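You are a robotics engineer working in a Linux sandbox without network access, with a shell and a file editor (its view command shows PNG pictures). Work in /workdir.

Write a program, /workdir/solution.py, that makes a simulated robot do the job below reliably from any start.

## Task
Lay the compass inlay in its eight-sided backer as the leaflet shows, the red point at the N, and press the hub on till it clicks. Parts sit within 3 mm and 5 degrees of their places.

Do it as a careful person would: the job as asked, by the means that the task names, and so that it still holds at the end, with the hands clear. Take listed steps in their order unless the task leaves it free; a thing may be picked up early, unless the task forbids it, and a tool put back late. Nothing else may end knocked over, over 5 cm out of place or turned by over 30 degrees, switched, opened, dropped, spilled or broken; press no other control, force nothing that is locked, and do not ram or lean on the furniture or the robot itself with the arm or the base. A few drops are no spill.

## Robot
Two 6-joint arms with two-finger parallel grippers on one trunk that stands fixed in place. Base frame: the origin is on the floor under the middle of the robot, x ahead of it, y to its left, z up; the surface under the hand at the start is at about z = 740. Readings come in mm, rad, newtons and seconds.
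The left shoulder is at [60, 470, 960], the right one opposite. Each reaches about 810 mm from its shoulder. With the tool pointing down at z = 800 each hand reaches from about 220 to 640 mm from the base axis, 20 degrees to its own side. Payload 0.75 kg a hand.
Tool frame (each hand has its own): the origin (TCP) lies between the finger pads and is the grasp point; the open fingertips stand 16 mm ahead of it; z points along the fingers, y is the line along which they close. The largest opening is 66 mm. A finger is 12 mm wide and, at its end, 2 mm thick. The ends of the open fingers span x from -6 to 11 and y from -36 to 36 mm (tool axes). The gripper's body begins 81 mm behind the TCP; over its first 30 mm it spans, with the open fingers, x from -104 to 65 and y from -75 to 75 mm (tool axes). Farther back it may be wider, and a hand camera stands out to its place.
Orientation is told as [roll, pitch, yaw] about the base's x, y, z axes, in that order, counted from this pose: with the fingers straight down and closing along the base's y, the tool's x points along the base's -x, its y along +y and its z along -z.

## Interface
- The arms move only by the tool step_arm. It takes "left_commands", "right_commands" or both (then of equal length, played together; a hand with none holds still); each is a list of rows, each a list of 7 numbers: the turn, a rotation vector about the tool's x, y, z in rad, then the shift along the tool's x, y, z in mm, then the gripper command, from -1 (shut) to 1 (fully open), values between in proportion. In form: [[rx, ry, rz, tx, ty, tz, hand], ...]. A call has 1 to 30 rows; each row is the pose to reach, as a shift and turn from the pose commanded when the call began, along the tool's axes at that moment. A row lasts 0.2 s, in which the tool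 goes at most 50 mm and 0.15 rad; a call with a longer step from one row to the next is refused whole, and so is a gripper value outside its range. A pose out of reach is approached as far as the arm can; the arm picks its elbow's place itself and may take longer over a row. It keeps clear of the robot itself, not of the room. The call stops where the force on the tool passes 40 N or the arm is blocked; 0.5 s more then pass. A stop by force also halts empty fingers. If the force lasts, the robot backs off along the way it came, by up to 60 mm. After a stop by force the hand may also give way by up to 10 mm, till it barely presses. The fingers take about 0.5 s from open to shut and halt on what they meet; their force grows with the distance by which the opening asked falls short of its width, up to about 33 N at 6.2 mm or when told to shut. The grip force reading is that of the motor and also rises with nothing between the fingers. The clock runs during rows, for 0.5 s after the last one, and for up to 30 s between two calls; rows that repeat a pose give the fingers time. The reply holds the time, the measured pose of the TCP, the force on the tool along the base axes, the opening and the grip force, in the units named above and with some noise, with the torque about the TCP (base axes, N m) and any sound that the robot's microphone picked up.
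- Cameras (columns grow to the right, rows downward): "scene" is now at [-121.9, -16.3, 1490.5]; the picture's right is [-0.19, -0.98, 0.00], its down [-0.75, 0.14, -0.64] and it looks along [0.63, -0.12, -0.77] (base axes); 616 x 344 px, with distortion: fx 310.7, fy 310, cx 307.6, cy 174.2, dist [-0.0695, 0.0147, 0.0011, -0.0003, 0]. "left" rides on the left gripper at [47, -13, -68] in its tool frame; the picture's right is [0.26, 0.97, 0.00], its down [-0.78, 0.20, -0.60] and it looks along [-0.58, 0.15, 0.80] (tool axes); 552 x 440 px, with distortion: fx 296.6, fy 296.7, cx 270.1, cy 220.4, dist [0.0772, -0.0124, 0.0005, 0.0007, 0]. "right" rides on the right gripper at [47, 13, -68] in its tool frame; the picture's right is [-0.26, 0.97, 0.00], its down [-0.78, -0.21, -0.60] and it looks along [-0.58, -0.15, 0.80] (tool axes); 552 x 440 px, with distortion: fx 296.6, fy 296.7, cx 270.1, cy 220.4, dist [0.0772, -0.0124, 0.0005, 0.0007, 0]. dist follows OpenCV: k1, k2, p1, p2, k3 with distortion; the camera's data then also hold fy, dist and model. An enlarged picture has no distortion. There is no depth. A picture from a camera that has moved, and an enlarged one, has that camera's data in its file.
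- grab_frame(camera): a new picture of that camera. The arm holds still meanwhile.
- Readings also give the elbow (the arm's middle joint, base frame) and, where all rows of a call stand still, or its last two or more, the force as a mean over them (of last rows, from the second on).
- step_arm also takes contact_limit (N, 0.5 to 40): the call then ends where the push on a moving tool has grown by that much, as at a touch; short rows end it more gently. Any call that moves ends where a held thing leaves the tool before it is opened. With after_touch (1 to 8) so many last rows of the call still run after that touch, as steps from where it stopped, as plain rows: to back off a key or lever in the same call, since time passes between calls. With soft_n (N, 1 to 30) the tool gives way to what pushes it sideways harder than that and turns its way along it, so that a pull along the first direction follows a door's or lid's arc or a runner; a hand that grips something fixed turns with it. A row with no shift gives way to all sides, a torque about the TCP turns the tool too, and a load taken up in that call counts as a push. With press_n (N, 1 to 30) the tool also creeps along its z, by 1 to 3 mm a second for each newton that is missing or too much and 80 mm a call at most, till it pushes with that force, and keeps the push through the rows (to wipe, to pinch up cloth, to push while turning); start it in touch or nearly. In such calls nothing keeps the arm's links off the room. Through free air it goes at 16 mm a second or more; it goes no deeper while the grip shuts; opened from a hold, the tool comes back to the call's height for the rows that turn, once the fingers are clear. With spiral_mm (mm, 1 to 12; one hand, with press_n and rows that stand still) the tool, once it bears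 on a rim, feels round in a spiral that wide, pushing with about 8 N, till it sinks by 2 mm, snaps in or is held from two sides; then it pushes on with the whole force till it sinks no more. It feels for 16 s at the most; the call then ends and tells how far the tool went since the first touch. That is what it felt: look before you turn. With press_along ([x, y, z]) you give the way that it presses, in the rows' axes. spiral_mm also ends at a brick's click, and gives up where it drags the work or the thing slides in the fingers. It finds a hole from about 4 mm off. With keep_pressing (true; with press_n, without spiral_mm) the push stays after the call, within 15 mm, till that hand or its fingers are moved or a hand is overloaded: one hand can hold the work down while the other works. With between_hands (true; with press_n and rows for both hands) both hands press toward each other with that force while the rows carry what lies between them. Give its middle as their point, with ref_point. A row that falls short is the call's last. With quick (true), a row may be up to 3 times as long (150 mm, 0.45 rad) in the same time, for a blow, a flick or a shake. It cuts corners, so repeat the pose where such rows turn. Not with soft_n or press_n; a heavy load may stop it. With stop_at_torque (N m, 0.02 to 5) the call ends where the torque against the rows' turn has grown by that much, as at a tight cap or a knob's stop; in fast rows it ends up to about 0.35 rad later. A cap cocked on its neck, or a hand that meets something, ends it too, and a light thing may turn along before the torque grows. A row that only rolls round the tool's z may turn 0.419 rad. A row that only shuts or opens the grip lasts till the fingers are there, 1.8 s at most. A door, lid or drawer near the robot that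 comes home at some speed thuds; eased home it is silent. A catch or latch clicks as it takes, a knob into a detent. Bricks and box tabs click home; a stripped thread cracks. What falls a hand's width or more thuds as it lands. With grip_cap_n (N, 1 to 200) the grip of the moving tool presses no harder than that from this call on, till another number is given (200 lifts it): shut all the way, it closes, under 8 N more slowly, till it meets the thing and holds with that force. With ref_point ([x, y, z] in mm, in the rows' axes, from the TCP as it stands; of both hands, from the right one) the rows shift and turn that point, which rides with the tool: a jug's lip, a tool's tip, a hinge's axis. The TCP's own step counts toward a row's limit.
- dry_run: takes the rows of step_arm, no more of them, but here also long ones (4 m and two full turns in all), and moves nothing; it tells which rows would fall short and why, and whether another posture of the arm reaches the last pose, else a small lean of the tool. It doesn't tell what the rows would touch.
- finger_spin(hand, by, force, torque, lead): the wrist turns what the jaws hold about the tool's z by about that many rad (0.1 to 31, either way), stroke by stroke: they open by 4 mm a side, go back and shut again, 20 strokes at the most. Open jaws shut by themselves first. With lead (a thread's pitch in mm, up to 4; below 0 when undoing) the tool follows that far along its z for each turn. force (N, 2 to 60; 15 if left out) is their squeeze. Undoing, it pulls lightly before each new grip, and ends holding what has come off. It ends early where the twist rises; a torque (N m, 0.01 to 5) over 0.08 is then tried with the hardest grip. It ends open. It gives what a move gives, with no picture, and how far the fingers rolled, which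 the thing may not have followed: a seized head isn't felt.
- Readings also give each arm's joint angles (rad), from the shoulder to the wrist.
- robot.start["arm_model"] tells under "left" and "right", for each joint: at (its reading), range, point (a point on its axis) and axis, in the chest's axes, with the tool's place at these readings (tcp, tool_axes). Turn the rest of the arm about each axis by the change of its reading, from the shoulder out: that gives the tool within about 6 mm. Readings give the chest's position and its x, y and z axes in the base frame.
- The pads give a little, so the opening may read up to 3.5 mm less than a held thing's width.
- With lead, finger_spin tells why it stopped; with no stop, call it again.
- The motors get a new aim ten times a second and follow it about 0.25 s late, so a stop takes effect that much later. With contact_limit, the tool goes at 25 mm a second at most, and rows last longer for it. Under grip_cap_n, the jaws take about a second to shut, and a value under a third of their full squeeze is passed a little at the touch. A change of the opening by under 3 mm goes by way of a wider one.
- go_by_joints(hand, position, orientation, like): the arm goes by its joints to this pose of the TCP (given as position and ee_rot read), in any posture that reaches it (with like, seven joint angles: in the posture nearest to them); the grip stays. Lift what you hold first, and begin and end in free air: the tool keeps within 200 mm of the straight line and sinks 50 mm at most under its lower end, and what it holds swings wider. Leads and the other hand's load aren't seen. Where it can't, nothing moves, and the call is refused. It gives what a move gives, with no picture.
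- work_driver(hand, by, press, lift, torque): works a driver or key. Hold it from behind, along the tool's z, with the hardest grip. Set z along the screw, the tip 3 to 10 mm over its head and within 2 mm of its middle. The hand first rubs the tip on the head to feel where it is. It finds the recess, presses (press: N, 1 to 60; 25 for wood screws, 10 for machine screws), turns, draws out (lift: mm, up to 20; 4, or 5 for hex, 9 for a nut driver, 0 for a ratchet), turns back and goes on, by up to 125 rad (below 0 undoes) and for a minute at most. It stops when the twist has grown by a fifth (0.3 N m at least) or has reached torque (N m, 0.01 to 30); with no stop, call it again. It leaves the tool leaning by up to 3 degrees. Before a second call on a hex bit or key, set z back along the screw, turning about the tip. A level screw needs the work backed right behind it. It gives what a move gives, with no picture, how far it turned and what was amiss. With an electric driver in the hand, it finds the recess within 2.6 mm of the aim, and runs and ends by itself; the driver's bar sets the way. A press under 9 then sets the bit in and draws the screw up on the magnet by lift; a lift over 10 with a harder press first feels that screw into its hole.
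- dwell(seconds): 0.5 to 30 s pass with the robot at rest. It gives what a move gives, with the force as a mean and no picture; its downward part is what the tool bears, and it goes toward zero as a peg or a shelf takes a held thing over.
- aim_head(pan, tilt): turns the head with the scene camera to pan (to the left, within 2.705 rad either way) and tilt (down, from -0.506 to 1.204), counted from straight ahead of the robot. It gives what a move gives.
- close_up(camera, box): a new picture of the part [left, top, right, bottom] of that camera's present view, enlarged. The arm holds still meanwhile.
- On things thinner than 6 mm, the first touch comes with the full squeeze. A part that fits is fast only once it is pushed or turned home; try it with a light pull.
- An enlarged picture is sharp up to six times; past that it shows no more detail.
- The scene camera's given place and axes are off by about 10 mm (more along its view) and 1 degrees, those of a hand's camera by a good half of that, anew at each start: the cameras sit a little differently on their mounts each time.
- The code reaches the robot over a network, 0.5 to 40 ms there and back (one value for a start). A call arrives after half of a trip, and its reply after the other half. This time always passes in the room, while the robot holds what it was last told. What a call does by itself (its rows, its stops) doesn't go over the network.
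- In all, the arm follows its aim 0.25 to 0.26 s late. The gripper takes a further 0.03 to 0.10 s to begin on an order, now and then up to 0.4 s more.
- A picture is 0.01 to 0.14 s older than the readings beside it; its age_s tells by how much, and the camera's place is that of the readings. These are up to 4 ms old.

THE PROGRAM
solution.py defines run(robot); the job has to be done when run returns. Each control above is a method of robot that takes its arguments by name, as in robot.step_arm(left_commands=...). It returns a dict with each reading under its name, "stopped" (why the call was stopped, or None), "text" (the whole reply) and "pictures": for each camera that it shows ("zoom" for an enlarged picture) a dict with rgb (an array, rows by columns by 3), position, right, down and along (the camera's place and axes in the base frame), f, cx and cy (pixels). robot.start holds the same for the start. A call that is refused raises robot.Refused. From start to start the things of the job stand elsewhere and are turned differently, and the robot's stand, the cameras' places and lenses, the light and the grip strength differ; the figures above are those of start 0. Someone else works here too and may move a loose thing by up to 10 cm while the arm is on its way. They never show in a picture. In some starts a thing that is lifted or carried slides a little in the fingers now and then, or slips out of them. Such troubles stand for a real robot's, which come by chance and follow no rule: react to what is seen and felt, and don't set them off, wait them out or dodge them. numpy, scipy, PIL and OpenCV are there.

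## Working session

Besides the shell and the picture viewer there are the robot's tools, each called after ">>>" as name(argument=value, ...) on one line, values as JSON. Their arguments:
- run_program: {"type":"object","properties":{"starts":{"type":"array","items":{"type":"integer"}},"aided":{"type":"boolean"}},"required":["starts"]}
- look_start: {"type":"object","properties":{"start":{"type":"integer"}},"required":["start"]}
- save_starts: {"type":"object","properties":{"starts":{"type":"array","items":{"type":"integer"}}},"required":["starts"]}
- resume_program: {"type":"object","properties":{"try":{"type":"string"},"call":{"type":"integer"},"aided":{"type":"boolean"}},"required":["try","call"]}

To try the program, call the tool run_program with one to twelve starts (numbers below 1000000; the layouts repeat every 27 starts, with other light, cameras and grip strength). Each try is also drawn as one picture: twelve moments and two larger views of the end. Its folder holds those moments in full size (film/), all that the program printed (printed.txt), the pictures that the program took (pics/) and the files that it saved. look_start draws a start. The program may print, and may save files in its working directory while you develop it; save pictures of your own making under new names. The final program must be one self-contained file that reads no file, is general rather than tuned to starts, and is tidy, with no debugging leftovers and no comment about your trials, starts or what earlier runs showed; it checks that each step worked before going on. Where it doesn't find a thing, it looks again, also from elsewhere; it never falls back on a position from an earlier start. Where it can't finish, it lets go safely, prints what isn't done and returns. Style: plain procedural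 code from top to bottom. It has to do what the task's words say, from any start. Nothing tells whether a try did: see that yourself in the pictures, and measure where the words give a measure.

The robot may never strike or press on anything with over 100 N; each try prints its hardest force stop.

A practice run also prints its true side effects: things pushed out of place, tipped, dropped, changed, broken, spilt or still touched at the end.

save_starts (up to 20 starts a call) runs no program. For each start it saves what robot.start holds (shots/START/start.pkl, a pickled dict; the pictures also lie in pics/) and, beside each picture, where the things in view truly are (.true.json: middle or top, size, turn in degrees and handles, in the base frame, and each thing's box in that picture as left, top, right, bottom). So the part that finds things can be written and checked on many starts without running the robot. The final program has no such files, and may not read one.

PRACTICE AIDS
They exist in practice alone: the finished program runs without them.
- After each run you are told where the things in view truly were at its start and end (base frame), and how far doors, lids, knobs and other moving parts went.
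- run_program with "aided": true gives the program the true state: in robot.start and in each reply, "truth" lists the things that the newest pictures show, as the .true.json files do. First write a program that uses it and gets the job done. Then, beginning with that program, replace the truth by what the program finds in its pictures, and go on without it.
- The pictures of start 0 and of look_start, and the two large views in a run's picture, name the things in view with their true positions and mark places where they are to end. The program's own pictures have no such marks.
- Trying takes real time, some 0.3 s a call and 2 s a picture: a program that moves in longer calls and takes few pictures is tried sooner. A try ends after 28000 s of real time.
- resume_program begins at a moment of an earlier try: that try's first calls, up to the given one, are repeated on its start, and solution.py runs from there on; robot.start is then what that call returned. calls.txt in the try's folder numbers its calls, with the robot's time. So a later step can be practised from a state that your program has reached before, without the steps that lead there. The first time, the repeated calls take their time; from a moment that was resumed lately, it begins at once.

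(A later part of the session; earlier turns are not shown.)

```bash
cd /workdir && cat src/f_world.py src/c_arm.py
```

```text
# ---------------------------------------------------------------- the map
def aim_head(robot, wander):
    """Turn the head to the table, off its middle by up to so much."""
    pan, tilt = (0, 0.8) + RANDOM.uniform(-wander, wander, 2)
    robot.aim_head(pan=float(pan), tilt=float(tilt))


def head_views(robot):
    """The whole picture of the head camera, and enlarged ones that cover the area."""
    whole = new_view(robot.grab_frame(camera="scene")["pictures"]["scene"])
    size = np.array(whole["blind"].shape[::-1])
    corners = project(whole, [(x, y, TABLE) for x in (AREA[0][0] + 50, AREA[0][1] - 20) for y in AREA[1]])
    low, high, box = np.maximum(corners.min(0), 0), np.minimum(corners.max(0), size), size * whole["lens"][0, 0] / 1100
    starts = [np.linspace(low[k], high[k] - box[k], int(np.ceil((high - low)[k] / (box[k] - 6)))) for k in (0, 1)]
    return [whole] + [new_view(robot.close_up(camera="scene", box=[int(value) for value in (x, y, x + box[0], y + box[1])])["pictures"]["zoom"])
                      for x, y in itertools.product(*starts)]


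def still_there(view, things, members):
    """Fit things anew where they were last seen; false if they aren't there."""
    if agreement(view, things, members)[0] < 0.8:
        fit_again(view, things, members, 6, True)
    refine(view, things, [group_of(members, 2, True)], (3, 2, 2))
    return agreement(view, things, members)[0] > 0.72


def clicked(world):
    """Whether the hub has been heard to click on, and not to come off again."""
    heard = world["arms"]["left"]["heard"]
    return max(heard.rfind("snap"), heard.rfind("click")) > heard.rfind("pop")


def stays_seated(world, rough, piece):
    """Whether the backer looks more as it would with this piece in its place than without it."""
    near, others = cropped(rough, piece["pose"][:3, 3], 50), [thing for thing in world["things"] if thing is not piece]
    return clicked(world) if piece["kind"] == "hub" else oddness(near, world["things"]).sum() < oddness(near, others).sum()


def forget(world, piece):
    world["things"] = [thing for thing in world["things"] if thing is not piece]
    world["last seen"][piece["kind"]] = piece["pose"][:2, 3]


def survey(world):
    """With the hands out of the way, find the backer and the pieces with the head camera."""
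    for arm in world["arms"].values():
        if not arm["parked"]:
            park(arm)
    first = world["head"] is None
    views = head_views(world["robot"])
    view, rough = (even_colours(mosaic(views, scale)) for scale in (1.0, 2.0))
    backer, given = world["things"][0], view["camera"]
    if not first:
        view["camera"] = rough["camera"] = world["head"] @ given
    if first or not still_there(view, assembly_of(world), assembly_of(world)):
        find_backer(view, rough, assembly_of(world))
    if first:
        level_by(view, backer)
        rough["camera"] = view["camera"]
    if agreement(view, assembly_of(world), [backer])[0] < (0.8 if first else 0.5):
        aim_head(world["robot"], 0.12)
        raise RuntimeError("the backer isn't found")
    for piece in world["things"][1:]:
        if not (still_there(view, world["things"], [piece]) if piece["place"] is None else stays_seated(world, rough, piece)):
            forget(world, piece)
    for tumbled in (False, True):
        find_pieces(view, rough, world["things"], tumbled)
    if first:
        true_up(view, world["things"])
        rough["camera"], world["head"] = view["camera"], view["camera"] @ inv(given)
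        world["home"] = backer["pose"][:2, 3].copy()
    for thing in world["things"]:
        thing["doubt"] = 1.0 if thing["place"] is not None or lies_flat(thing) else 6.0
    map_table(world, rough)
    world["stale"] = False


def seek(world):
    """Look for missing pieces from elsewhere: with the hand cameras, round where one was last seen and then farther afield."""
    known = len(world["things"])
    for away in (0, 40, 70, 70, 110, 150, 200, 250, 300, 350):
        if not missing_from(world["things"]):
            break
        spot = world["last seen"].get(missing_from(world["things"])[0], world["home"]) + away * unit(RANDOM.normal(size=2))
        arm = world["arms"]["left" if spot[1] > 0 else "right"]
        tools = [level(*spot, TABLE + 190, k * np.pi / 4) @ DOWN @ shifted(back, 0, 0) for back in (50, 120) for k in RANDOM.permutation(8)]
        tools = [tool for tool in tools if tool[0, 3] > STAND + 70 and reaches(arm, tool, margin=0.05) and hand_room(world, tool) > 10]
        if tools:
            take_turn(world, arm)
            arm["opening"] = 66.0
            travel(arm, tools[0])
            seen = look(world, arm)
            view, rough = (even_colours(mosaic([seen], scale)) for scale in (1.0, 2.0))
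            find_pieces(view, rough, world["things"], True)
    for piece in world["things"][known:]:
        piece.update(hidden=True, doubt=4.0)
    world["stale"], world["lost"] = False, len(missing_from(world["things"]))


def room_map(blocked):
    """How far each cell is from the nearest blocked one."""
    return cv2.distanceTransform(np.uint8(~blocked), cv2.DIST_L2, 5)


def map_table(world, rough):
    """Note where the table is bare, and how far each pixel of the head camera is from things that may be tall."""
    bare = np.uint8(greenish(rough["image"]) | shown(rough, world["things"], 5))
    brightest, dimmest = rough["image"].max(2), rough["image"].min(2)
    grey = (brightest - dimmest < 0.2 * brightest) & (brightest > 85) & (brightest < 215)
    tall = ~(bare | cv2.morphologyEx(np.uint8(grey), cv2.MORPH_OPEN, np.ones((7, 7)))).astype(bool)
    tall[int(project(rough, (STAND + 60, 0, TABLE))[1]):] = False
    tall = cv2.morphologyEx(np.uint8(tall), cv2.MORPH_OPEN, np.ones((2, 2)))
    tall = cv2.morphologyEx(cv2.morphologyEx(tall, cv2.MORPH_CLOSE, np.ones((9, 9))), cv2.MORPH_OPEN, np.ones((9, 9))) > 0
    x, y = np.meshgrid(*(np.arange(*span) for span in AREA), indexing="ij")
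    at = project(rough, np.stack([x, y, np.full(x.shape, TABLE)], -1))
    world["bare"] = look_up(cv2.morphologyEx(bare, cv2.MORPH_CLOSE, np.ones((3, 3))), at, cv2.INTER_NEAREST) > 0
    world["room"] = dict(rough, image=2 * np.minimum(room_map(tall), 100) - 2 * room_map(~tall))


def heights_round(world, piece):
    """How high the things on the table are, with a wider margin round the other loose pieces."""
    held = [arm["held"] for arm in world["arms"].values()]
    known = assembly_of(world) + [piece] * (not any(piece is other for other in held))
    return np.maximum(height_map(known), height_map([other for other in loose_in(world) if other is not piece], 3))


@functools.lru_cache(maxsize=256)
def hand_points(width):
    """Points on the fingers, the camera, the gripper's body and the wrist, in the tool frame."""
    rings = np.vstack(finger_rings(width, 0, 4, 9, 15, 22, 32, 46, 62))
    camera = list(itertools.product((30, 66), (-30, 0, 30), (-62,)))
    body = list(itertools.product((-104, -60, -20, 20, 65), (-75, -37, 0, 37, 75), (-77, -115)))
    wrist = list(itertools.product((-50, 50), (-50, 50), (-160, -200)))
    return np.vstack([rings.reshape(-1, 3), ((rings + np.roll(rings, 1, 1)) / 2).reshape(-1, 3), camera, body, wrist])


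def hand_fits(arm, heights, tool, opening):
    """Whether the hand keeps off the things on the table and, as the robot reckons it, off the stand."""
    points = carry(tool, hand_points(opening))
    if (points[:, 2] - TABLE - heights[cells(points)]).min() < 2.5:
        return False
    if points[:, 0].min() < STAND + 40:
        points = carry(tool_at(arm["side"], joints_to(arm, tool)), hand_points(opening))
    return ((points[:, 0] > STAND) | (points[:, 2] > TABLE + STAND_TOP)).all()


def hand_room(world, tool):
    """How far the hand is from where the head camera can't rule out something tall; below 0 if it is in there."""
    points = carry(tool, hand_points(66))
    if world["room"] is None:
        return 100
    rooms = [look_up(world["room"]["image"], project(world["room"], where)[None])[0] for where in (points, raised(points[:, :2], TABLE))]
    return np.max(rooms + [points[:, 2] - TABLE - 220], axis=0).min()


def take_turn(world, arm):
    """Only one hand at a time is over the table."""
    for other in world["arms"].values():
        if other is not arm and not other["parked"]:
            park(other)
    arm["parked"] = False


# ---------------------------------------------------------------- the arms
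def link_frames(side, joints, errors=np.zeros((7, 6))):
    """The frame of each link, last the tool's. errors: how each link truly sits on the one before."""
    roll, pitch = np.array([0, 0, -SIDES[side]]), np.array([0, 1, 0])
    links = ((0, 0, 0), UPPER_ARM, (0, 0, 0), (0, 0, FOREARM), (0, 0, 0), (0, 0, HAND))
    frames = [shifted(*SHOULDER * (1, SIDES[side], 1)) @ untwist(errors[0])]
    for axis, angle, link, error in zip((roll, pitch, pitch, roll, pitch, roll), joints, links, errors[1:]):
        frames.append(frames[-1] @ pose(axis * angle) @ shifted(*link) @ untwist(error))
    return frames


def tool_at(side, joints):
    """The tool's pose as the robot reads it at these joint angles."""
    return link_frames(side, joints)[-1]


def joints_for(side, tool):
    """The joint angles for such a pose, with the elbow up; the arm is straight where the pose is too far."""
    sign, upper = SIDES[side], norm(UPPER_ARM)
    wrist = tool[:3, 3] - HAND * tool[:3, 2] - SHOULDER * (1, sign, 1)
    bearing, out, distance = np.arctan2(wrist[1], wrist[0]), np.hypot(*wrist[:2]), norm(wrist)
    rise = np.arctan2(out, wrist[2]) - np.arccos(min(1, (upper ** 2 + distance ** 2 - FOREARM ** 2) / (2 * upper * distance)))
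    fall = np.arctan2(out - upper * np.sin(rise), wrist[2] - upper * np.cos(rise))
    lift = rise - np.arctan2(UPPER_ARM[0], UPPER_ARM[2])
    rest = (pose((0, 0, bearing)) @ pose((0, fall, 0)))[:3, :3].T @ tool[:3, :3]
    return np.array([-sign * bearing, lift, fall - lift, -sign * np.arctan2(rest[1, 2], rest[0, 2]),
                     np.arccos(np.clip(rest[2, 2], -1, 1)), -sign * np.arctan2(rest[2, 1], -rest[2, 0])])


def margin_of(joints):
    """How far the joints are inside their ranges."""
    return min((joints - JOINT_RANGE[:, 0]).min(), (JOINT_RANGE[:, 1] - joints).min())


def read_tool(reply, side):
    return pose(Rotation.from_euler("xyz", reply[side + "_ee_rot"]).as_rotvec(), reply[side + "_position"]) @ DOWN


def take_readings(arm, reply):
    arm["joints"] = joints_for(arm["side"], read_tool(reply, arm["side"]))
    arm["width"], arm["heard"] = reply[arm["side"] + "_width"], arm["heard"] + reply["text"].lower()


def tool_of(arm, joints=None):
    """Where the tool truly is in the map, now or at these joint angles."""
    return arm["offset"] @ link_frames(arm["side"], arm["joints"] if joints is None else joints, arm["errors"])[-1]


def joints_to(arm, target):
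    """The joint angles at which the tool truly has this pose."""
    joints = joints_for(arm["side"], target)
    for _ in range(4):
        joints = joints_for(arm["side"], tool_at(arm["side"], joints) @ inv(tool_of(arm, joints)) @ target)
    return joints


def reaches(arm, *targets, margin=0.0):
    return all(margin_of(joints_to(arm, target)) > margin for target in targets)


def error_slopes(arm, joints):
    """The modelled tool's pose, and how each of the links' errors turns and shifts it."""
    frames, blocks = link_frames(arm["side"], joints, arm["errors"]), []
    for frame in frames:
        axes = frame[:3, :3]
        blocks.append(np.block([[axes, np.zeros((3, 3))], [np.cross(axes.T, frames[-1][:3, 3] - frame[:3, 3]).T, axes]]))
    return frames[-1], np.hstack(blocks)


def learn_errors(arm):
    """Fit the links' errors to all that the hand camera has told of the tool's pose."""
    prior = 1 / LINK_ERRORS.ravel() ** 2
    for _ in range(2):
        weights, pull = np.diag(prior), -prior * arm["errors"].ravel()
        for joints, expected, information, evidence in arm["sightings"]:
            tool, slopes = error_slopes(arm, joints)
            apart = np.r_[twist(tool @ inv(expected))[:3], (tool - expected)[:3, 3]]
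            weights, pull = weights + slopes.T @ information @ slopes, pull + slopes.T @ (evidence - information @ apart)
        arm["covariance"] = inv(weights)
        arm["errors"] = arm["errors"] + (arm["covariance"] @ pull).reshape(7, 6)


def sag_and_friction(joints):
    """By how much each joint sinks from its command, and by how much it trails it."""
    upper, fore, hand = np.sin(np.cumsum(joints[[1, 2, 4]]) + (np.arctan2(UPPER_ARM[0], UPPER_ARM[2]), 0, 0))
    lever = (norm(UPPER_ARM) * upper + FOREARM * fore) / 500
    return np.array([0, 25.4 * lever - 5.2, 9 * fore, 0, 10 * hand - 0.7, 0]) / 1000, np.array([2, 6.2 + 8.5 * lever, 7, 3, 3.3, 3.5]) / 1000


def send(arm, aims, **options):
    """Command these joint angles, one row each."""
    for first in range(0, len(aims), 30):
        part, back = aims[first:first + 30], inv(tool_at(arm["side"], arm["aim"]))
        rows = [[*twist(back @ tool_at(arm["side"], aim)), min(arm["opening"] / 33 - 1, 1)] for aim in part]
        reply = arm["robot"].step_arm(**{arm["side"] + "_commands": np.array(rows).tolist()}, **options)
        take_readings(arm, reply)
        arm["aim"] = part[-1]
        if reply["stopped"]:
            arm["aim"] = arm["joints"]
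            raise RuntimeError(reply["stopped"])


def follow(arm, path, **options):
    """Take the arm through these joint angles, leading each joint by its sag and its friction."""
    aims, behind, slack = [arm["aim"]], arm["joints"], 0.002
    for joints in path:
        behind = np.clip(behind, joints - slack, joints + slack)
        sag, friction = sag_and_friction(joints)
        aim = joints - sag + friction * (joints - behind) / slack
        step = twist(inv(tool_at(arm["side"], aims[-1])) @ tool_at(arm["side"], aim))
        aims += list(np.linspace(aims[-1], aim, 2 + int(max(norm(step[:3]) / 0.135, norm(step[3:]) / 45)))[1:])
    send(arm, aims[1:], **options)


def straight_path(arm, targets, pace):
    """The joint angles along straight lines through these poses, about so far apart."""
    path, start = [], tool_of(arm)
    for target in targets:
        step = twist(inv(start) @ target)
        rows = 1 + int(max(norm(step[:3]) * 250, norm(step[3:])) / pace)
        path += [joints_to(arm, start @ untwist(step * (row + 1) / rows)) for row in range(rows)]
        start = target
    return path


def glide(arm, *targets, pace=8.0):
    path = straight_path(arm, targets, pace)
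    if min(map(margin_of, path)) < -0.09:
        raise RuntimeError(f"a move is out of the {arm['side']} arm's reach")
    follow(arm, path)


def lowest_point(arm, tool):
    """The height of the lowest part of the hand and of what it holds."""
    points = hand_points(arm["width"])
    if arm["held"]:
        points = np.vstack([points, carry(arm["grip"], shape_of(arm["held"])["starts"])])
    return carry(tool, points)[:, 2].min()


def lifted(arm, tool, height):
    """This pose, raised till the hand and what it holds are at least so high over the table."""
    return shifted(0, 0, max(0, TABLE + height - lowest_point(arm, tool))) @ tool


def lift_clear(arm, height=CLEAR):
    """Lift the hand and its load to this height over the table, as straight as the joints allow."""
    if lowest_point(arm, tool_of(arm)) < TABLE + height - 6:
        follow(arm, straight_path(arm, [lifted(arm, tool_of(arm), height)], 8))


def swing(arm, start, goal):
    """The tool's poses on a way by the joints, with its height changing evenly."""
    ends = tool_of(arm, start), tool_of(arm, goal)
    rows = 3 + int(max(norm((goal - start) * (17, 14, 12, 8, 8, 8)), norm((ends[1] - ends[0])[:3, 3]) / 30) * 1.25)
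    shares, heights = np.linspace(0, 1, rows + 1)[1:], [lowest_point(arm, end) for end in ends]
    shares = 0.6 * shares + 0.4 * shares ** 2 * (3 - 2 * shares)
    tools = [tool_of(arm, start + (goal - start) * share) for share in shares]
    return [shifted(0, 0, np.interp(share, (0, 1), heights) - lowest_point(arm, tool)) @ tool for share, tool in zip(shares, tools)]


def clear_route(arm, over):
    """A way to this pose that keeps off tall things: the direct one, else the best by a point further in or higher up."""
    start, goal, routes = arm["joints"], joints_to(arm, over), []
    enough = min(20, *(hand_room(arm["world"], end) - 2 for end in (tool_of(arm), over)))
    detours = [[]]
    for (x, y, z), spin in itertools.product(((380, 340, 0), (300, 420, 0), (480, 280, 0), (420, 360, 200)), (start[5], goal[5])):
        point = lifted(arm, level(x, y * SIDES[arm["side"]], TABLE, 0) @ DOWN, CLEAR + 10 + z)
        detours.append([np.r_[joints_to(arm, point)[:5], spin]])
    for detour in detours:
        stops = [start, *detour, goal]
        route = [tool for leg in zip(stops, stops[1:]) for tool in swing(arm, *leg)]
        routes.append((sum(max(0, enough - hand_room(arm["world"], tool)) for tool in route), route))
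        if routes[-1][0] == 0:
            break
    note("route", len(routes), enough, [r[0] for r in routes]) if len(routes) > 1 or enough < 10 else None
    return min(routes, key=lambda pair: pair[0])[1]


def travel(arm, target):
    """Rise clear of everything on the table, swing over and sink to the target."""
    lift_clear(arm)
    arm["offset"] = np.eye(4)
    over = lifted(arm, target, CLEAR)
    sinking = np.linspace(over, target, 2 + int((over - target)[2, 3] / 10))[1:]
    follow(arm, [joints_to(arm, tool) for tool in [*clear_route(arm, over), *sinking]])


def set_fingers(arm, opening, force=FIRM):
    arm["opening"] = opening
    send(arm, [arm["aim"]] * (3 if force == FIRM else 8), grip_cap_n=force)


def go_to(arm, tool):
    """Command a pose as the robot reads it, whatever was commanded before."""
    arm["aim"], angles = joints_for(arm["side"], tool), Rotation.from_matrix((tool @ DOWN)[:3, :3]).as_euler("xyz")
    take_readings(arm, arm["robot"].go_by_joints(hand=arm["side"], position=tool[:3, 3].tolist(), orientation=angles.tolist(),
                                                 like=np.insert(arm["aim"], 2, 0).tolist()))


def park(arm):
    """Take the hand out of the head camera's view."""
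    if lowest_point(arm, tool_of(arm)) < TABLE + 200:
        travel(arm, level(330, 330 * SIDES[arm["side"]], TABLE + 260, 0) @ DOWN)
    go_to(arm, shifted(*PARKED * (1, SIDES[arm["side"]], 1)) @ DOWN)
    arm["parked"] = True
```

```bash
cd /workdir && cat src/d_survey.py src/e_hand.py
```

```text
# ---------------------------------------------------------------- the survey of the table
AREA = ((150.0, 860.0), (-660.0, 660.0))     # x and y that the head camera looks over


def overhead(position, scale):
    """An empty view from this place straight down onto the area, with scale mm to a pixel."""
    (near, far), (right, left) = AREA
    focal, size = (position[2] - TABLE) / scale, (int((far - near) / scale), int((left - right) / scale))
    lens = np.array([[focal, 0, (left - position[1]) / scale], [0, focal, (far - position[0]) / scale], [0, 0, 1]])
    return {"image": np.zeros(size + (3,), np.float32), "lens": lens, "blind": np.ones(size, bool),
            "camera": level(*position, np.pi / 2) @ DOWN}


def mosaic(views, scale):
    """Views from one place, put together as one that looks straight down."""
    whole = overhead(views[0]["camera"][:3, 3], scale)
    for view in views:
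        mapping = whole["lens"] @ whole["camera"][:3, :3].T @ view["camera"][:3, :3] @ inv(view["lens"])
        inner = np.pad(np.uint8(~view["blind"][2:-2, 2:-2]), 2)
        covered = cv2.warpPerspective(inner, mapping, whole["blind"].shape[::-1], flags=cv2.INTER_NEAREST) > 0
        whole["image"][covered] = cv2.warpPerspective(view["image"], mapping, covered.shape[::-1], flags=cv2.INTER_CUBIC)[covered]
        whole["blind"] &= ~covered
    return whole


def cropped(view, middle, radius):
    """The part of a view about a point."""
    low = np.clip(np.round(project(view, middle) - radius), 0, np.array(view["blind"].shape[::-1]) - 2 * radius).astype(int)
    part = np.s_[low[1]:low[1] + 2 * radius, low[0]:low[0] + 2 * radius]
    return dict(view, image=view["image"][part], blind=view["blind"][part], lens=view["lens"] - np.outer([*low, 0], [0, 0, 1]))


def ground(view, at, z):
    """The point at this height that shows at a pixel."""
    ray = view["camera"][:3, :3] @ inv(view["lens"]) @ (*at, 1)
    return view["camera"][:3, 3] + ray * (z - view["camera"][2, 3]) / ray[2]


def greenish(image):
    """Where a picture with evened colours shows the table, in light or in shade."""
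    red, green, blue = cv2.split(cv2.GaussianBlur(image, (0, 0), 1))
    return (green - np.maximum(red, blue) > 0.06 * green) & (green > 50) & (green < 200)


def even_colours(view):
    """Take the light and the camera's cast out of an overhead view, by the table's colour."""
    image, size = view["image"], (len(view["blind"]) // 5,) * 2
    some = image[~view["blind"]][::7]
    greenness = some[:, 1] / (some[:, 0] + 1)
    image *= GREEN / np.median(some[greenness >= np.median(greenness)], axis=0)
    for _ in range(2):
        table = cv2.erode(np.float32(greenish(image)), np.ones((5, 5)))[..., None]
        colour, share = (cv2.blur(cv2.blur(source, size), size) for source in (image * table, table))
        image *= GREEN * (share[..., None] + 0.01) / (colour + 0.01 * GREEN)
    return view


def contrast(image):
    """Colours as they stand out from the table's, with shade counting for little."""
    root = np.sqrt(np.maximum(image, 0)) - np.sqrt(GREEN)
    return np.float32(root - 0.6 * root.mean(-1, keepdims=True))


def oddness(view, things):
    """For each pixel, by how much it differs from what these things would show."""
    labels, colours, _ = paint(view, things)
    return ((contrast(view["image"]) - cv2.GaussianBlur(contrast(colours)[labels], (0, 0), 0.8)) ** 2).sum(2) * ~view["blind"]


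def best_match(view, odd, parts, middle, roam, turns):
    """Shift and turn things about a point, to where they explain most of what is odd in the view: (gain, motion)."""
    radius = 92 if parts[0]["kind"] == "backer" else 42
    window, patch = cropped(view, middle, radius + roam), cropped(view, middle, radius)
    seen = contrast(window["image"]) * ~window["blind"][..., None]
    seen = np.dstack([2 * seen, cropped(dict(view, image=odd), middle, radius + roam)["image"] - (seen ** 2).sum(2)])
    best = (-np.inf, np.eye(4))
    for angle in np.linspace(0, 2 * np.pi, turns, endpoint=False):
        motion = level(*middle, angle) @ shifted(*-middle)
        labels, colours, _ = paint(patch, [dict(part, pose=motion @ part["pose"]) for part in parts])
        model = cv2.GaussianBlur(np.dstack([contrast(colours)[labels], np.float32(labels > 0)]), (0, 0), 0.8)
        gains = cv2.matchTemplate(seen, model, cv2.TM_CCORR) - (model[..., :3] ** 2).sum()
        if gains.max() > best[0]:
            corner = np.array(np.unravel_index(gains.argmax(), gains.shape)[::-1])
            best = (gains.max(), shifted(*(ground(window, project(patch, middle) + corner, middle[2]) - middle)) @ motion)
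    return best


def settle(view, things, members, spread):
    """Fit things that move as one to a view."""
    group = new_group(members, shifted(*corners_of(members[0]).mean(0)), spread)
    search(view, things, group, 400)
    refine(view, things, [group], (4, 3, 2))


def hand_to_camera(view, group):
    """Put a group back, and move the camera so that it sees the same."""
    back = inv(motion_of(group, group["moved"]))
    view["camera"] = back @ view["camera"]
    move_things(group["members"], back)


def level_by(view, backer):
    """Correct an overhead view's tilt and height roughly, so that the backer shows flat on the table and at its true size."""
    group, eye = new_group([backer], backer["pose"], (0.02, 0.02, 0.02, 4, 4, 20)), view["camera"][:3, 3]
    search(view, [backer], group)
    refine(view, [backer], [group], (8, 6, 4, 3, 2, 2))
    motion = level(0, 0, TABLE, yaw_of(backer["pose"])) @ inv(backer["pose"])
    motion = shifted(*(eye - carry(motion, eye))[:2], 0) @ motion
    view["camera"], backer["pose"] = motion @ view["camera"], motion @ backer["pose"]


def true_up(view, things):
    """Correct the same finely, by the known sizes of all things that lie flat."""
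    whole = new_group(things, shifted(500, 0, TABLE), (0.02, 0.02, 0, 0, 0, 15))
    refine(view, things, [whole] + [new_group([thing], shifted(*thing["pose"][:3, 3]), (0, 0, 0.05, 30, 30, 0)) for thing in things], (3, 2, 2))
    hand_to_camera(view, whole)


def find_backer(view, rough, assembly):
    """Move the backer, with what sits in it, to where it is in the view."""
    warm = np.uint8(~greenish(rough["image"]) & (rough["image"][..., 0] > 1.25 * rough["image"][..., 2]))
    outlines = cv2.findContours(cv2.morphologyEx(warm, cv2.MORPH_CLOSE, np.ones((7, 7))), cv2.RETR_EXTERNAL, cv2.CHAIN_APPROX_SIMPLE)[0]
    depth = cv2.distanceTransform(np.pad(cv2.drawContours(warm, outlines, -1, 1, -1), 1), cv2.DIST_L2, 5)[1:-1, 1:-1]
    middle = ground(rough, np.unravel_index(depth.argmax(), depth.shape)[::-1], TABLE + PLATE)
    move_things(assembly, shifted(*(middle - assembly[0]["pose"][:3, 3])[:2], 0))
    move_things(assembly, best_match(rough, oddness(rough, []), assembly, middle, 25, 72)[1])
    settle(view, assembly, assembly, (0, 0, 0.04, 5, 5, 0))


def cells(points):
    """The rows and columns of points in the maps of the table, which have a cell for each mm."""
    index = np.clip(np.round(np.asarray(points)[:, :2] - [AREA[0][0], AREA[1][0]]), 0, np.ptp(AREA, axis=1) - 1).astype(int)
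    return index[:, 0], index[:, 1]


def empty_map():
    return np.zeros(np.ptp(AREA, axis=1).astype(int), np.float32)


def cover(grid, points, value):
    """Fill what lies between these points in a map."""
    return cv2.fillConvexPoly(grid, cv2.convexHull(np.int32(np.c_[cells(points)][:, ::-1])), float(value))


def height_map(things, margin=0.5):
    """How high these things stand over the table, each grown by a margin."""
    heights = empty_map()
    for corners in sorted((corners_of(thing) for thing in things), key=lambda points: points[:, 2].max()):
        cover(heights, np.vstack([corners + step for step in raised(polygon(margin), 0)]), corners[:, 2].max() - TABLE)
    return heights


def come_to_rest(view, heights, piece):
    """Slide a piece along the view's line of sight, to where it lies on what is under it."""
    points = carry(piece["pose"], edge_points(piece["kind"]))
    ray = view["camera"][:3, 3] - points.mean(0)
    for rise in TABLE - points[:, 2].min() + np.arange(0, 45):
        moved = points + rise * ray / ray[2]
        if np.mean(moved[:, 2] - TABLE < heights[cells(moved)] - 4) < 0.01:
            break
    piece["pose"] = shifted(*(rise * ray / ray[2])) @ piece["pose"]
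    if tilt_of(base_of(piece)) < 0.09 and moved[:, 2].min() < TABLE + 0.5:
        piece["pose"] = flattened(piece)


def identify(view, rough, things, at, kinds, tumbled):
    """The piece of one of these kinds that shows about a pixel of the rough view, or None. Unless tumbled, it lies upright."""
    heights = cv2.erode(height_map(things), np.ones((5, 5)))
    support = heights[cells([ground(rough, at, TABLE + PLATE + HEIGHT)])][0] * tumbled
    middle, odd, guesses = ground(rough, at, TABLE + support + HEIGHT / 2), oddness(rough, things), []
    for kind in kinds:
        for stance in stances(kind)[:None if tumbled else 1]:
            start = new_thing(kind, shifted(*middle[:2], TABLE + support) @ stance)
            gain, motion = best_match(rough, odd, [start], middle, 24, 1 if kind == "hub" and stance[2, 2] > 0.9 else 36)
            guesses.append((gain, new_thing(kind, motion @ start["pose"])))
    guesses = sorted(guesses, key=lambda guess: -guess[0])[:6]
    pieces = [piece for gain, piece in guesses if gain > max(300, 0.6 * guesses[0][0])]
    pieces += [new_thing(piece["kind"], piece["pose"] @ level(0, 0, 0, np.pi)) for piece in pieces if piece["kind"] in BORDERS and stance_of(piece) == 0]
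    near, fits = cropped(view, middle, 130), []
    for piece in pieces:
        settle(near, things + [piece], [piece], (0, 0, 0.06, 3, 3, 0))
        for tipped in range(1 + tumbled):
            if tipped:
                piece = dict(piece)
                settle(near, things + [piece], [piece], (0.2, 0.2, 0.1, 4, 4, 0))
            if tumbled:
                come_to_rest(view, heights, piece)
            share, count = agreement(near, things + [piece], [piece])
            if share > (0.7 if tumbled else 0.8) and count > 25:
                fits.append((oddness(near, things + [piece]).sum() + 1500 * (1 - share) + 200 * tipped, piece))
    best = min(fits, key=lambda fit: fit[0], default=(np.inf, None))
    return best[1] if best[0] < oddness(near, things).sum() else None


def shown(view, things, margin):
    """Where in a view the things show, and so many pixels around them."""
    return cv2.dilate(np.uint8(paint(view, things)[0] > 0), np.ones((2 * margin + 1,) * 2)) > 0


def missing_from(things):
    kinds = [kind for kind, _, _ in PLACES]
    for thing in things[1:]:
        kinds.remove(thing["kind"])
    return kinds


def find_pieces(view, rough, things, tumbled):
    """Add to things those of the missing pieces that account for what else stands out in the view."""
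    table = cv2.morphologyEx(np.uint8(greenish(rough["image"])), cv2.MORPH_OPEN, np.ones((3, 3)))
    surface = cv2.morphologyEx(table, cv2.MORPH_OPEN, np.ones((15, 15))) | shown(rough, things[:1], 0)
    untried = cv2.fillConvexPoly(np.zeros_like(table), cv2.convexHull(cv2.findNonZero(surface)), 1) & ~rough["blind"]
    alone = cv2.blur(np.float32(table | shown(rough, things, 3)), (41, 41))
    for _ in range(12 if tumbled else 60):
        odd = cv2.blur(oddness(rough, things), (3, 3)) > 2 if tumbled else False
        depth = cv2.distanceTransform(np.uint8(untried & np.where(shown(rough, things, 2), odd, 1 - table)), cv2.DIST_L2, 3)
        promise = np.minimum(depth, 8) * (depth > 3.2) * alone ** 2
        wanted = missing_from(things)
        if promise.max() < 0.5 or not wanted:
            break
        at = np.unravel_index(promise.argmax(), depth.shape)[::-1]
        piece = identify(view, rough, things, at, sorted(set(wanted) | (set() if tumbled else twins(wanted))), tumbled)
        cv2.circle(untried, tuple(map(int, at)), 12, 0, -1)
        if piece is not None and piece["kind"] in wanted:
            things.append(piece)


def twins(kinds):
    """The kinds that differ from these by their colour alone."""
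    return {other for kind in kinds if kind in PIECES for other in PIECES if PIECES[other][0] == PIECES[kind][0]}


# ---------------------------------------------------------------- the hand cameras
def true_mount(picture, tool, width):
    """Where the camera truly sits on the tool, from how the fingers show in its picture."""
    fits = []
    for _ in range(4):
        view, fingers = new_view(picture), [dict(new_thing("fingers", np.eye(4), width), lowest=-10)]
        view["camera"] = inv(tool) @ view["camera"]
        group = new_group(fingers, view["camera"], (0.007, 0.007, 0.007, 4, 4, 8))
        search(view, fingers, group)
        refine(view, fingers, [group], (5, 4, 3, 2, 2))
        hand_to_camera(view, group)
        fits.append((agreement(view, fingers, fingers, 1.5)[0], view["camera"]))
    return max(fits, key=lambda fit: fit[0])[1]


def finger_shadow(lens, size, mount, width):
    """Where the fingers hide the picture."""
    mask = np.zeros(size, np.uint8)
    for rings in finger_rings(width, 62, 0):
        fill(mask, [cv2.convexHull(np.float32(pixels(lens, carry(inv(mount), rings.reshape(-1, 3)))))[:, 0]], 1)
    return cv2.dilate(mask, np.ones((9, 9))) > 0


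def new_arm(world, side):
    robot = world["robot"]
    arm = {"world": world, "robot": robot, "side": side, "opening": 66.0, "heard": "", "held": None, "grip": None, "parked": False,
           "errors": np.zeros((7, 6)), "covariance": np.diag(LINK_ERRORS.ravel() ** 2), "sightings": [], "offset": np.eye(4)}
    take_readings(arm, robot.start)
    arm["aim"], arm["mount"] = arm["joints"], None
    return arm


def assembly_of(world):
    return [thing for thing in world["things"] if thing["kind"] == "backer" or thing["place"] is not None]


def loose_in(world):
    return [thing for thing in world["things"] if thing["kind"] != "backer" and thing["place"] is None]


def group_of(members, doubt, flat=False):
    """A piece, or the backer with what sits in it, whose pose may be off by about so much."""
    first = members[0]
    turn, tipping = doubt / (150 if first["kind"] == "backer" else 40), not (flat or lies_flat(first))
    return new_group(members, shifted(*corners_of(first).mean(0)), (turn * tipping, turn * tipping, turn, doubt, doubt, doubt * tipping))


def fit_again(view, things, members, doubt, flat=False):
    """Seek things that aren't where they were thought to be. They stay as they were if they aren't found."""
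    before = [thing["pose"] for thing in members]
    for _ in range(2):
        group = group_of(members, doubt, flat)
        search(view, things, group)
        refine(view, things, [group])
        if agreement(view, things, members, 3)[0] > FITS:
            return True
        for thing, old in zip(members, before):
            thing["pose"] = old
    return False


def fit_held(view, arm, things):
    """Measure how the held piece sits in the fingers: it may have slid along the pads, or tipped between them."""
    tool, spin, fits = view["camera"] @ inv(arm["mount"]), arm["held"]["kind"] != "hub", []
    # The hub's side mirrors what is round it, and in the hand's shadow a piece's side may be as bright as its top.
    piece = dict(arm["held"], pose=tool @ arm["grip"], lowest=-1 if spin else HUB_SIDE - 1, plain=spin)
    spreads = ((0.005, 0.007, 0.007 * spin, 4, 0.4, 0.5), (0.008, 0.04, 0.015 * spin, 6, 0.5, 2), (0.015, 0.2, 0.04 * spin, 8, 0.8, 4),
               (0.02, 0.5, 0.08 * spin, 14, 1, 8), (0.25, 0.1, 0.25 * spin, 3, 3, 3))
    usual = max(agreement(view, things + [piece], [piece])[1], 60)
    for rank, slide in [(0, slide) for slide in (0, 3, -3, 6, -6, 9, -9)] + [(rank, None) for rank in range(len(spreads))]:
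        piece["pose"] = tool @ shifted(slide or 0, 0, 0) @ arm["grip"]
        group = new_group([piece], tool @ shifted(*FINGERTIP), spreads[rank])
        if slide is None:
            search(view, things + [piece], group)
        refine(view, things + [piece], [group])
        share, count = agreement(view, things + [piece], [piece], 1.0)
        fits.append((share * min(1, count / usual) - 0.04 * rank, piece["pose"]))
        if slide is None and max(fit[0] for fit in fits) > 0.88:
            break
    score, found = max(fits, key=lambda fit: fit[0])
    note("held", [fit[0] for fit in fits])
    if score > FITS - 0.15:
        arm["grip"] = inv(tool) @ found
    arm["held"]["pose"] = tool @ arm["grip"]
    return score > FITS - 0.15


def look(world, arm):
    """Take a picture with the hand camera, and correct by it the arm, what it holds and the things in view."""
    view = new_view(world["robot"].grab_frame(camera=arm["side"])["pictures"][arm["side"]])
    arm["offset"] = np.eye(4)
    expected, slopes = error_slopes(arm, arm["joints"])
    view["camera"] = expected @ arm["mount"]
    view["blind"] |= finger_shadow(view["lens"], view["blind"].shape, arm["mount"], arm["width"])
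    things = [thing for thing in world["things"] if thing is not arm["held"]]
    if arm["held"]:
        view["holds"] = fit_held(view, arm, things)
        view["clear"], view["blind"] = view["blind"], view["blind"] | shown(view, [arm["held"]], 5)
    prior = 2 * slopes @ arm["covariance"] @ slopes.T + np.diag([0.005] * 3 + [0.8] * 3) ** 2
    whole = new_group(things, shifted(*expected[:3, 3]), prior)
    groups = [group_of(members, members[0]["doubt"]) for members in [[thing] for thing in loose_in(world) if thing is not arm["held"]] + [assembly_of(world)]]
    search(view, things, whole)
    groups = [group for group in groups if in_view(view, group["members"][0])]
    seated = assembly_of(world)[1:]
    plays = [new_group([piece], piece["pose"], (0, 0, 0.006, 0.6, 0.6, 0.2)) for piece in seated if in_view(view, piece)]
    spread = refine(view, things, [whole] + groups + plays, (8, 6, 4, 3, 2, 2))[:6, :6]
    hand_to_camera(view, whole)
    view["found"], good = [], 0
    for members in (group["members"] for group in groups):
        share, count = agreement(view, things, members)
        if count > 25 and (share > FITS or fit_again(view, things, members, 8)):
            view["found"].append(members[0])
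            members[0]["doubt"], good = 1.0, good + count * (share > FITS)
        elif count > 80:
            world["stale"] = True
    for piece in seated:
        piece["pose"] = seat_of(world, piece["place"])
    if good > 100:
        add_sighting(arm, expected, view["camera"] @ inv(arm["mount"]), prior, spread)
    arm["offset"] = view["camera"] @ inv(arm["mount"]) @ inv(tool_of(arm))
    return view


def add_sighting(arm, expected, found, prior, spread):
    """Keep what a picture told of the tool's pose beyond what was expected of it."""
    information = inv(spread) - inv(prior)
    evidence = inv(spread) @ np.r_[twist(found @ inv(expected))[:3], (found - expected)[:3, 3]]
    blur = inv(np.eye(6) + information @ np.diag([0.003] * 3 + [0.5] * 3) ** 2)
    arm["sightings"].append((arm["joints"], expected, blur @ information, blur @ evidence))
    learn_errors(arm)


def sees(view, thing):
    return any(thing is other for other in view["found"])
```

```bash
cd /workdir && cat src/a_geometry.py
```

```text
"""Lay the compass inlay in its backer and press the hub on.

Lengths are in mm and angles in rad. A pose is a 4 x 4 matrix. The map frame is the base
frame as the head camera sees it; each arm learns where it truly is in that frame from the
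pictures of its hand camera.
"""
import functools
import itertools

import cv2
import numpy as np
from numpy.linalg import inv, norm
from scipy.spatial.transform import Rotation

# ---------------------------------------------------------------- the kit
TABLE = 740.0
FLOOR, PLATE = 12.0, 17.0           # the pockets' floor and the plate's top, over the table
HEIGHT = 21.6                       # of the points and the border pieces
CHANNEL, RIM = (117.5, 150.5), 158.0
HUB_RADIUS, HUB_SIDE, HUB_TOP = 18.7, 28.0, 33.0
# Half outlines as (along, across): of pockets from the backer's middle, of pieces from their own.
POCKETS = ([(23.0, 6.9), (47.0, 16.95), (113.5, 1.9)], [(22.85, 6.05), (41.95, 13.45), (90.5, 1.9)])
LONG = [(-45.75, 5.85), (-20.3, 16.5), (45.75, 1.5)]
SHORT = [(-34.1, 5.0), (-13.9, 13.0), (34.1, 1.6)]
BORDER = [(-15.9, 48.35), (15.9, 61.4)]
# Each piece's x points away from the backer's middle: half outline, colours left and right.
PIECES = {"north": (LONG, "white", "red"), "long": (LONG, "white", "dark"), "short": (SHORT, "white", "dark"),
          "brown": (BORDER, "dark", "dark"), "orange": (BORDER, "orange", "orange")}
# The leaflet's order: kind, eighths of a turn from the N, distance from the middle.
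PLACES = ([("north", 0, 67.25)] + [("long", k, 67.25) for k in (2, 4, 6)] + [("short", k, 56.0) for k in (1, 3, 5, 7)]
          + [("brown", k, 134.0) for k in (0, 2, 4, 6)] + [("orange", k, 134.0) for k in (1, 3, 5, 7)] + [("hub", 0, 0.0)])
BORDERS = ("brown", "orange")
GREEN = np.float32([115, 135, 115])  # the table
# Each colour as it looks on a face that is turned up, and on one that is turned to the side.
COLOURS = {"floor": ((220, 180, 125), (110, 85, 50)), "red floor": ((195, 70, 60), (195, 70, 60)),
           "plate": ((190, 145, 80), (75, 50, 20)), "pin": ((130, 85, 15), (130, 85, 15)),
           "white": ((238, 218, 185), (140, 125, 98)), "dark": ((80, 60, 52), (35, 24, 18)),
           "red": ((200, 62, 42), (105, 28, 18)), "orange": ((185, 100, 45), (100, 50, 20)),
           "brass": ((205, 150, 45), (80, 65, 20)), "finger": ((28, 28, 24), (28, 28, 24))}

# ---------------------------------------------------------------- the robot
SIDES = {"left": 1, "right": -1}
SHOULDER = np.array([60.0, 470.0, 960.0])
UPPER_ARM, FOREARM, HAND = np.array([59.55, 0.0, 300.0]), 300.0, 199.7
JOINT_RANGE = np.array([(-3.0, 3.0), (-1.75, 1.18), (0.5, 3.0), (-2.9, 2.9), (0.3, 2.14), (-2.95, 2.95)])
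FINGERTIP = np.array([4.6, 0.0, 16.4])   # midway between the fingers' ends, in the tool frame
DOWN = np.diag([-1.0, 1.0, -1.0, 1.0])   # the tool pointing straight down
# How far each link may sit off its drawing; the first one also takes up the map's offset.
LINK_ERRORS = np.array([(0.015, 0.015, 0.025, 15, 15, 5)] + [(0.015, 0.015, 0.015, 3, 3, 3)] * 3
                       + [(0.035, 0.035, 0.035, 7, 7, 4)] + [(0.015, 0.015, 0.015, 3, 3, 3)] + [(0.02, 0.02, 0.04, 2, 2, 2)])
PARKED = np.array([270.0, 600.0, 1050.0])
STAND, STAND_TOP = 180.0, 84.0           # the robot keeps off its stand: so far ahead, and so high over the table
CLEAR = 52.0                             # a hand and its load travel this high over the table
FIRM, GENTLE = 200, 8                    # caps on the grip, in N: squeezed hard by a slanting grasp, a piece may shoot off
FITS = 0.65                              # a thing is found where a picture shows this share of its edges
RANDOM = np.random.default_rng(0)


# ---------------------------------------------------------------- poses
def pose(turn=(0, 0, 0), shift=(0, 0, 0)):
    """The pose with this rotation vector and this origin."""
    result = np.eye(4)
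    result[:3, :3], result[:3, 3] = cv2.Rodrigues(np.array(turn, float))[0], shift
    return result


def shifted(x, y, z):
    return np.array([[1, 0, 0, x], [0, 1, 0, y], [0, 0, 1, z], [0, 0, 0, 1]], float)


def level(x, y, z, yaw):
    return pose((0, 0, yaw), (x, y, z))


def twist(matrix):
    """A pose as six numbers: rotation vector and origin."""
    return np.r_[Rotation.from_matrix(matrix[:3, :3]).as_rotvec(), matrix[:3, 3]]


def untwist(numbers):
    return pose(numbers[:3], numbers[3:])


def carry(matrix, points):
    return np.asarray(points, float) @ matrix[:3, :3].T + matrix[:3, 3]


def yaw_of(matrix):
    return np.arctan2(matrix[1, 0] - matrix[0, 1], matrix[0, 0] + matrix[1, 1])


def tilt_of(matrix):
    return np.arccos(np.clip(matrix[2, 2], -1, 1))


def wrap(angle):
    return (angle + np.pi) % (2 * np.pi) - np.pi


def unit(vector):
    return vector / (norm(vector, axis=-1, keepdims=True) + 1e-9)


# ---------------------------------------------------------------- shapes
def raised(outline, z):
    return np.c_[outline, np.full(len(outline), z)]


def mirrored(half):
    """The whole outline, anticlockwise."""
    return np.array([(x, -y) for x, y in half] + half[::-1])


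def polygon(apothem, corners=8):
    angles = (np.arange(corners) + 0.5) * 2 * np.pi / corners
    return np.c_[np.cos(angles), np.sin(angles)] * apothem / np.cos(np.pi / corners)


def band(low, high, colour):
    """The faces between two rings of corners."""
    return [([np.array([low[i - 1], low[i], high[i], high[i - 1]])], colour) for i in range(len(low))]


def walls(outline, bottom, top, colour):
    return band(raised(outline, bottom), raised(outline, top), colour)


def backer_faces():
    """In the order in which they cover each other."""
    star = np.vstack([carry(level(0, 0, 0, k * np.pi / 4), raised(mirrored(POCKETS[k % 2]), 0))[:, :2] for k in range(8)])
    plate, inner, outer, pin = polygon(CHANNEL[0]), polygon(CHANNEL[1])[::-1], polygon(RIM), polygon(5, 16)
    return (walls(outer, 0, FLOOR, "floor")
            + [([raised(outer, FLOOR)], "floor"), ([raised(star[:6], FLOOR)], "red floor")]
            + walls(star[::-1], FLOOR, PLATE, "plate") + walls(plate, FLOOR, PLATE, "plate")
            + walls(inner, FLOOR, PLATE, "dark") + walls(outer, FLOOR, PLATE, "dark")
            + [([raised(plate, PLATE), raised(star[::-1], PLATE)], "plate"),
               ([raised(outer, PLATE), raised(inner, PLATE)], "dark")]
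            + walls(pin, FLOOR, 20, "pin") + [([raised(pin, 20)], "pin")])


def piece_faces(kind, bottom):
    if kind == "hub":
        ring = polygon(HUB_RADIUS, 20)
        return (walls(ring, bottom, HUB_SIDE, "brass") + [([raised(ring[::-1], bottom)], "brass")]
                + band(raised(ring, HUB_SIDE), raised(ring / 20, HUB_TOP), "brass") + [([raised(ring / 20, HUB_TOP)], "brass")])
    half, left, right = PIECES[kind]
    outlines = [(mirrored(half), left)]
    if left != right:
        side = np.array([(half[0][0], 0), (half[-1][0], 0)] + half[::-1])
        outlines = [(side, left), (side[::-1] * (1, -1), right)]
    faces = []
    for outline, colour in outlines:
        faces += [face for face in walls(outline, bottom, HEIGHT, colour) if face[0][0][:, 1].any()]
        faces += [([raised(outline, HEIGHT)], colour), ([raised(outline[::-1], bottom)], colour)]
    return faces


def finger_rings(width, *lengths):
    """For each finger, its four corners at each of these distances behind its end."""
    end = np.array([(-0.5, -0.1, 16.4), (9.8, -0.1, 16.4), (9.5, 1.6, 16.4), (-0.5, 1.6, 16.4)])
    slope = np.array([(-11.4, 3.1, -31.4), (9.4, 3.1, -31.4), (5.9, 14.4, -31.4), (-11.4, 14.4, -31.4)]) / 31.4
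    rings = np.array([end + slope * length for length in lengths]) + (0, width / 2, 0)
    return rings, rings[:, ::-1] * (1, -1, 1)


@functools.lru_cache(maxsize=64)
def shape(kind, detail=0):
    """Faces and edges of a thing. detail: how deep a piece is sunk, or how far the fingers are open."""
    if kind == "fingers":
        faces = [face for rings in finger_rings(detail, 60, 0) for face in band(*rings, "finger")]
    else:
        faces = backer_faces() if kind == "backer" else piece_faces(kind, detail)
    loops = [(index, loop) for index, (face, _) in enumerate(faces) for loop in face]
    return {"faces": faces, "colours": np.array([COLOURS[colour] for _, colour in faces], np.float32),
            "normals": unit(np.array([np.cross(face[0], np.roll(face[0], -1, 0)).sum(0) for face, _ in faces])),
            "anchors": np.array([face[0][0] for face, _ in faces]),
            "starts": np.vstack([loop for _, loop in loops]), "ends": np.vstack([np.roll(loop, -1, 0) for _, loop in loops]),
            "owners": np.concatenate([[index] * len(loop) for index, loop in loops])}


@functools.lru_cache(maxsize=None)
def edge_points(kind):
    """Points close together along all edges of a piece."""
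    form = shape(kind)
    return np.vstack([np.linspace(start, end, 2 + int(norm(end - start) / 3)) for start, end in zip(form["starts"], form["ends"])])


@functools.lru_cache(maxsize=None)
def stances(kind):
    """The poses in which a piece can lie on a floor, upright first: along x, and otherwise so that it tips towards +y."""
    if kind in BORDERS:
        axes = [((1, 0, 0), (0, 0, 1)), ((0, 0, -1), (1, 0, 0)), ((0, 0, -1), (-1, 0, 0))]
    else:
        flank = (0, 1) if kind == "hub" else (0.23, 0.97)
        axes = [((0, 1, 0), (0, 0, 1)), ((0, 0, -1), (-flank[0], flank[1], 0)), ((0, 0, -1), (-flank[0], -flank[1], 0)), ((0, -1, 0), (0, 0, -1))]
    middle, result = ({"north": -8, "long": -8, "short": -3}.get(kind, 0), 0, HEIGHT / 2), []
    for across, up in unit(np.array(axes, float)):
        turn = pose(Rotation.from_matrix([np.cross(across, up), across, up]).as_rotvec())
        result.append(shifted(*-carry(turn, middle)[:2], -carry(turn, edge_points(kind))[:, 2].min()) @ turn)
    return result


def stance_of(piece):
    """The number of the stance that is nearest to how the piece lies."""
    return int(np.argmax([stance[2, :3] @ piece["pose"][2, :3] for stance in stances(piece["kind"])]))


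def base_of(piece):
    """The frame, level if the piece lies flat, in which it has its stance."""
    return piece["pose"] @ inv(stances(piece["kind"])[stance_of(piece)])


def flattened(piece):
    """The piece's pose, laid flat on the table."""
    base = base_of(piece)
    return level(*base[:2, 3], TABLE, yaw_of(base)) @ inv(base) @ piece["pose"]


def lies_flat(thing):
    return thing["kind"] == "backer" or abs(flattened(thing) - thing["pose"]).max() < 0.01


def new_thing(kind, where, detail=0):
    """A thing of the kit, or the fingers.

    place: its index in PLACES once it is seated. doubt: by how much its pose may be off.
    hidden: from the head camera. misses: how often in a row a hand has failed to get hold of it.
    """
    return {"kind": kind, "pose": where, "detail": detail, "place": None, "doubt": 1.0, "hidden": False, "misses": 0}


def shape_of(thing):
    return shape(thing["kind"], thing["detail"])


def corners_of(thing):
    return carry(thing["pose"], shape_of(thing)["starts"])


def move_things(things, motion):
    for thing in things:
        thing["pose"] = motion @ thing["pose"]
```

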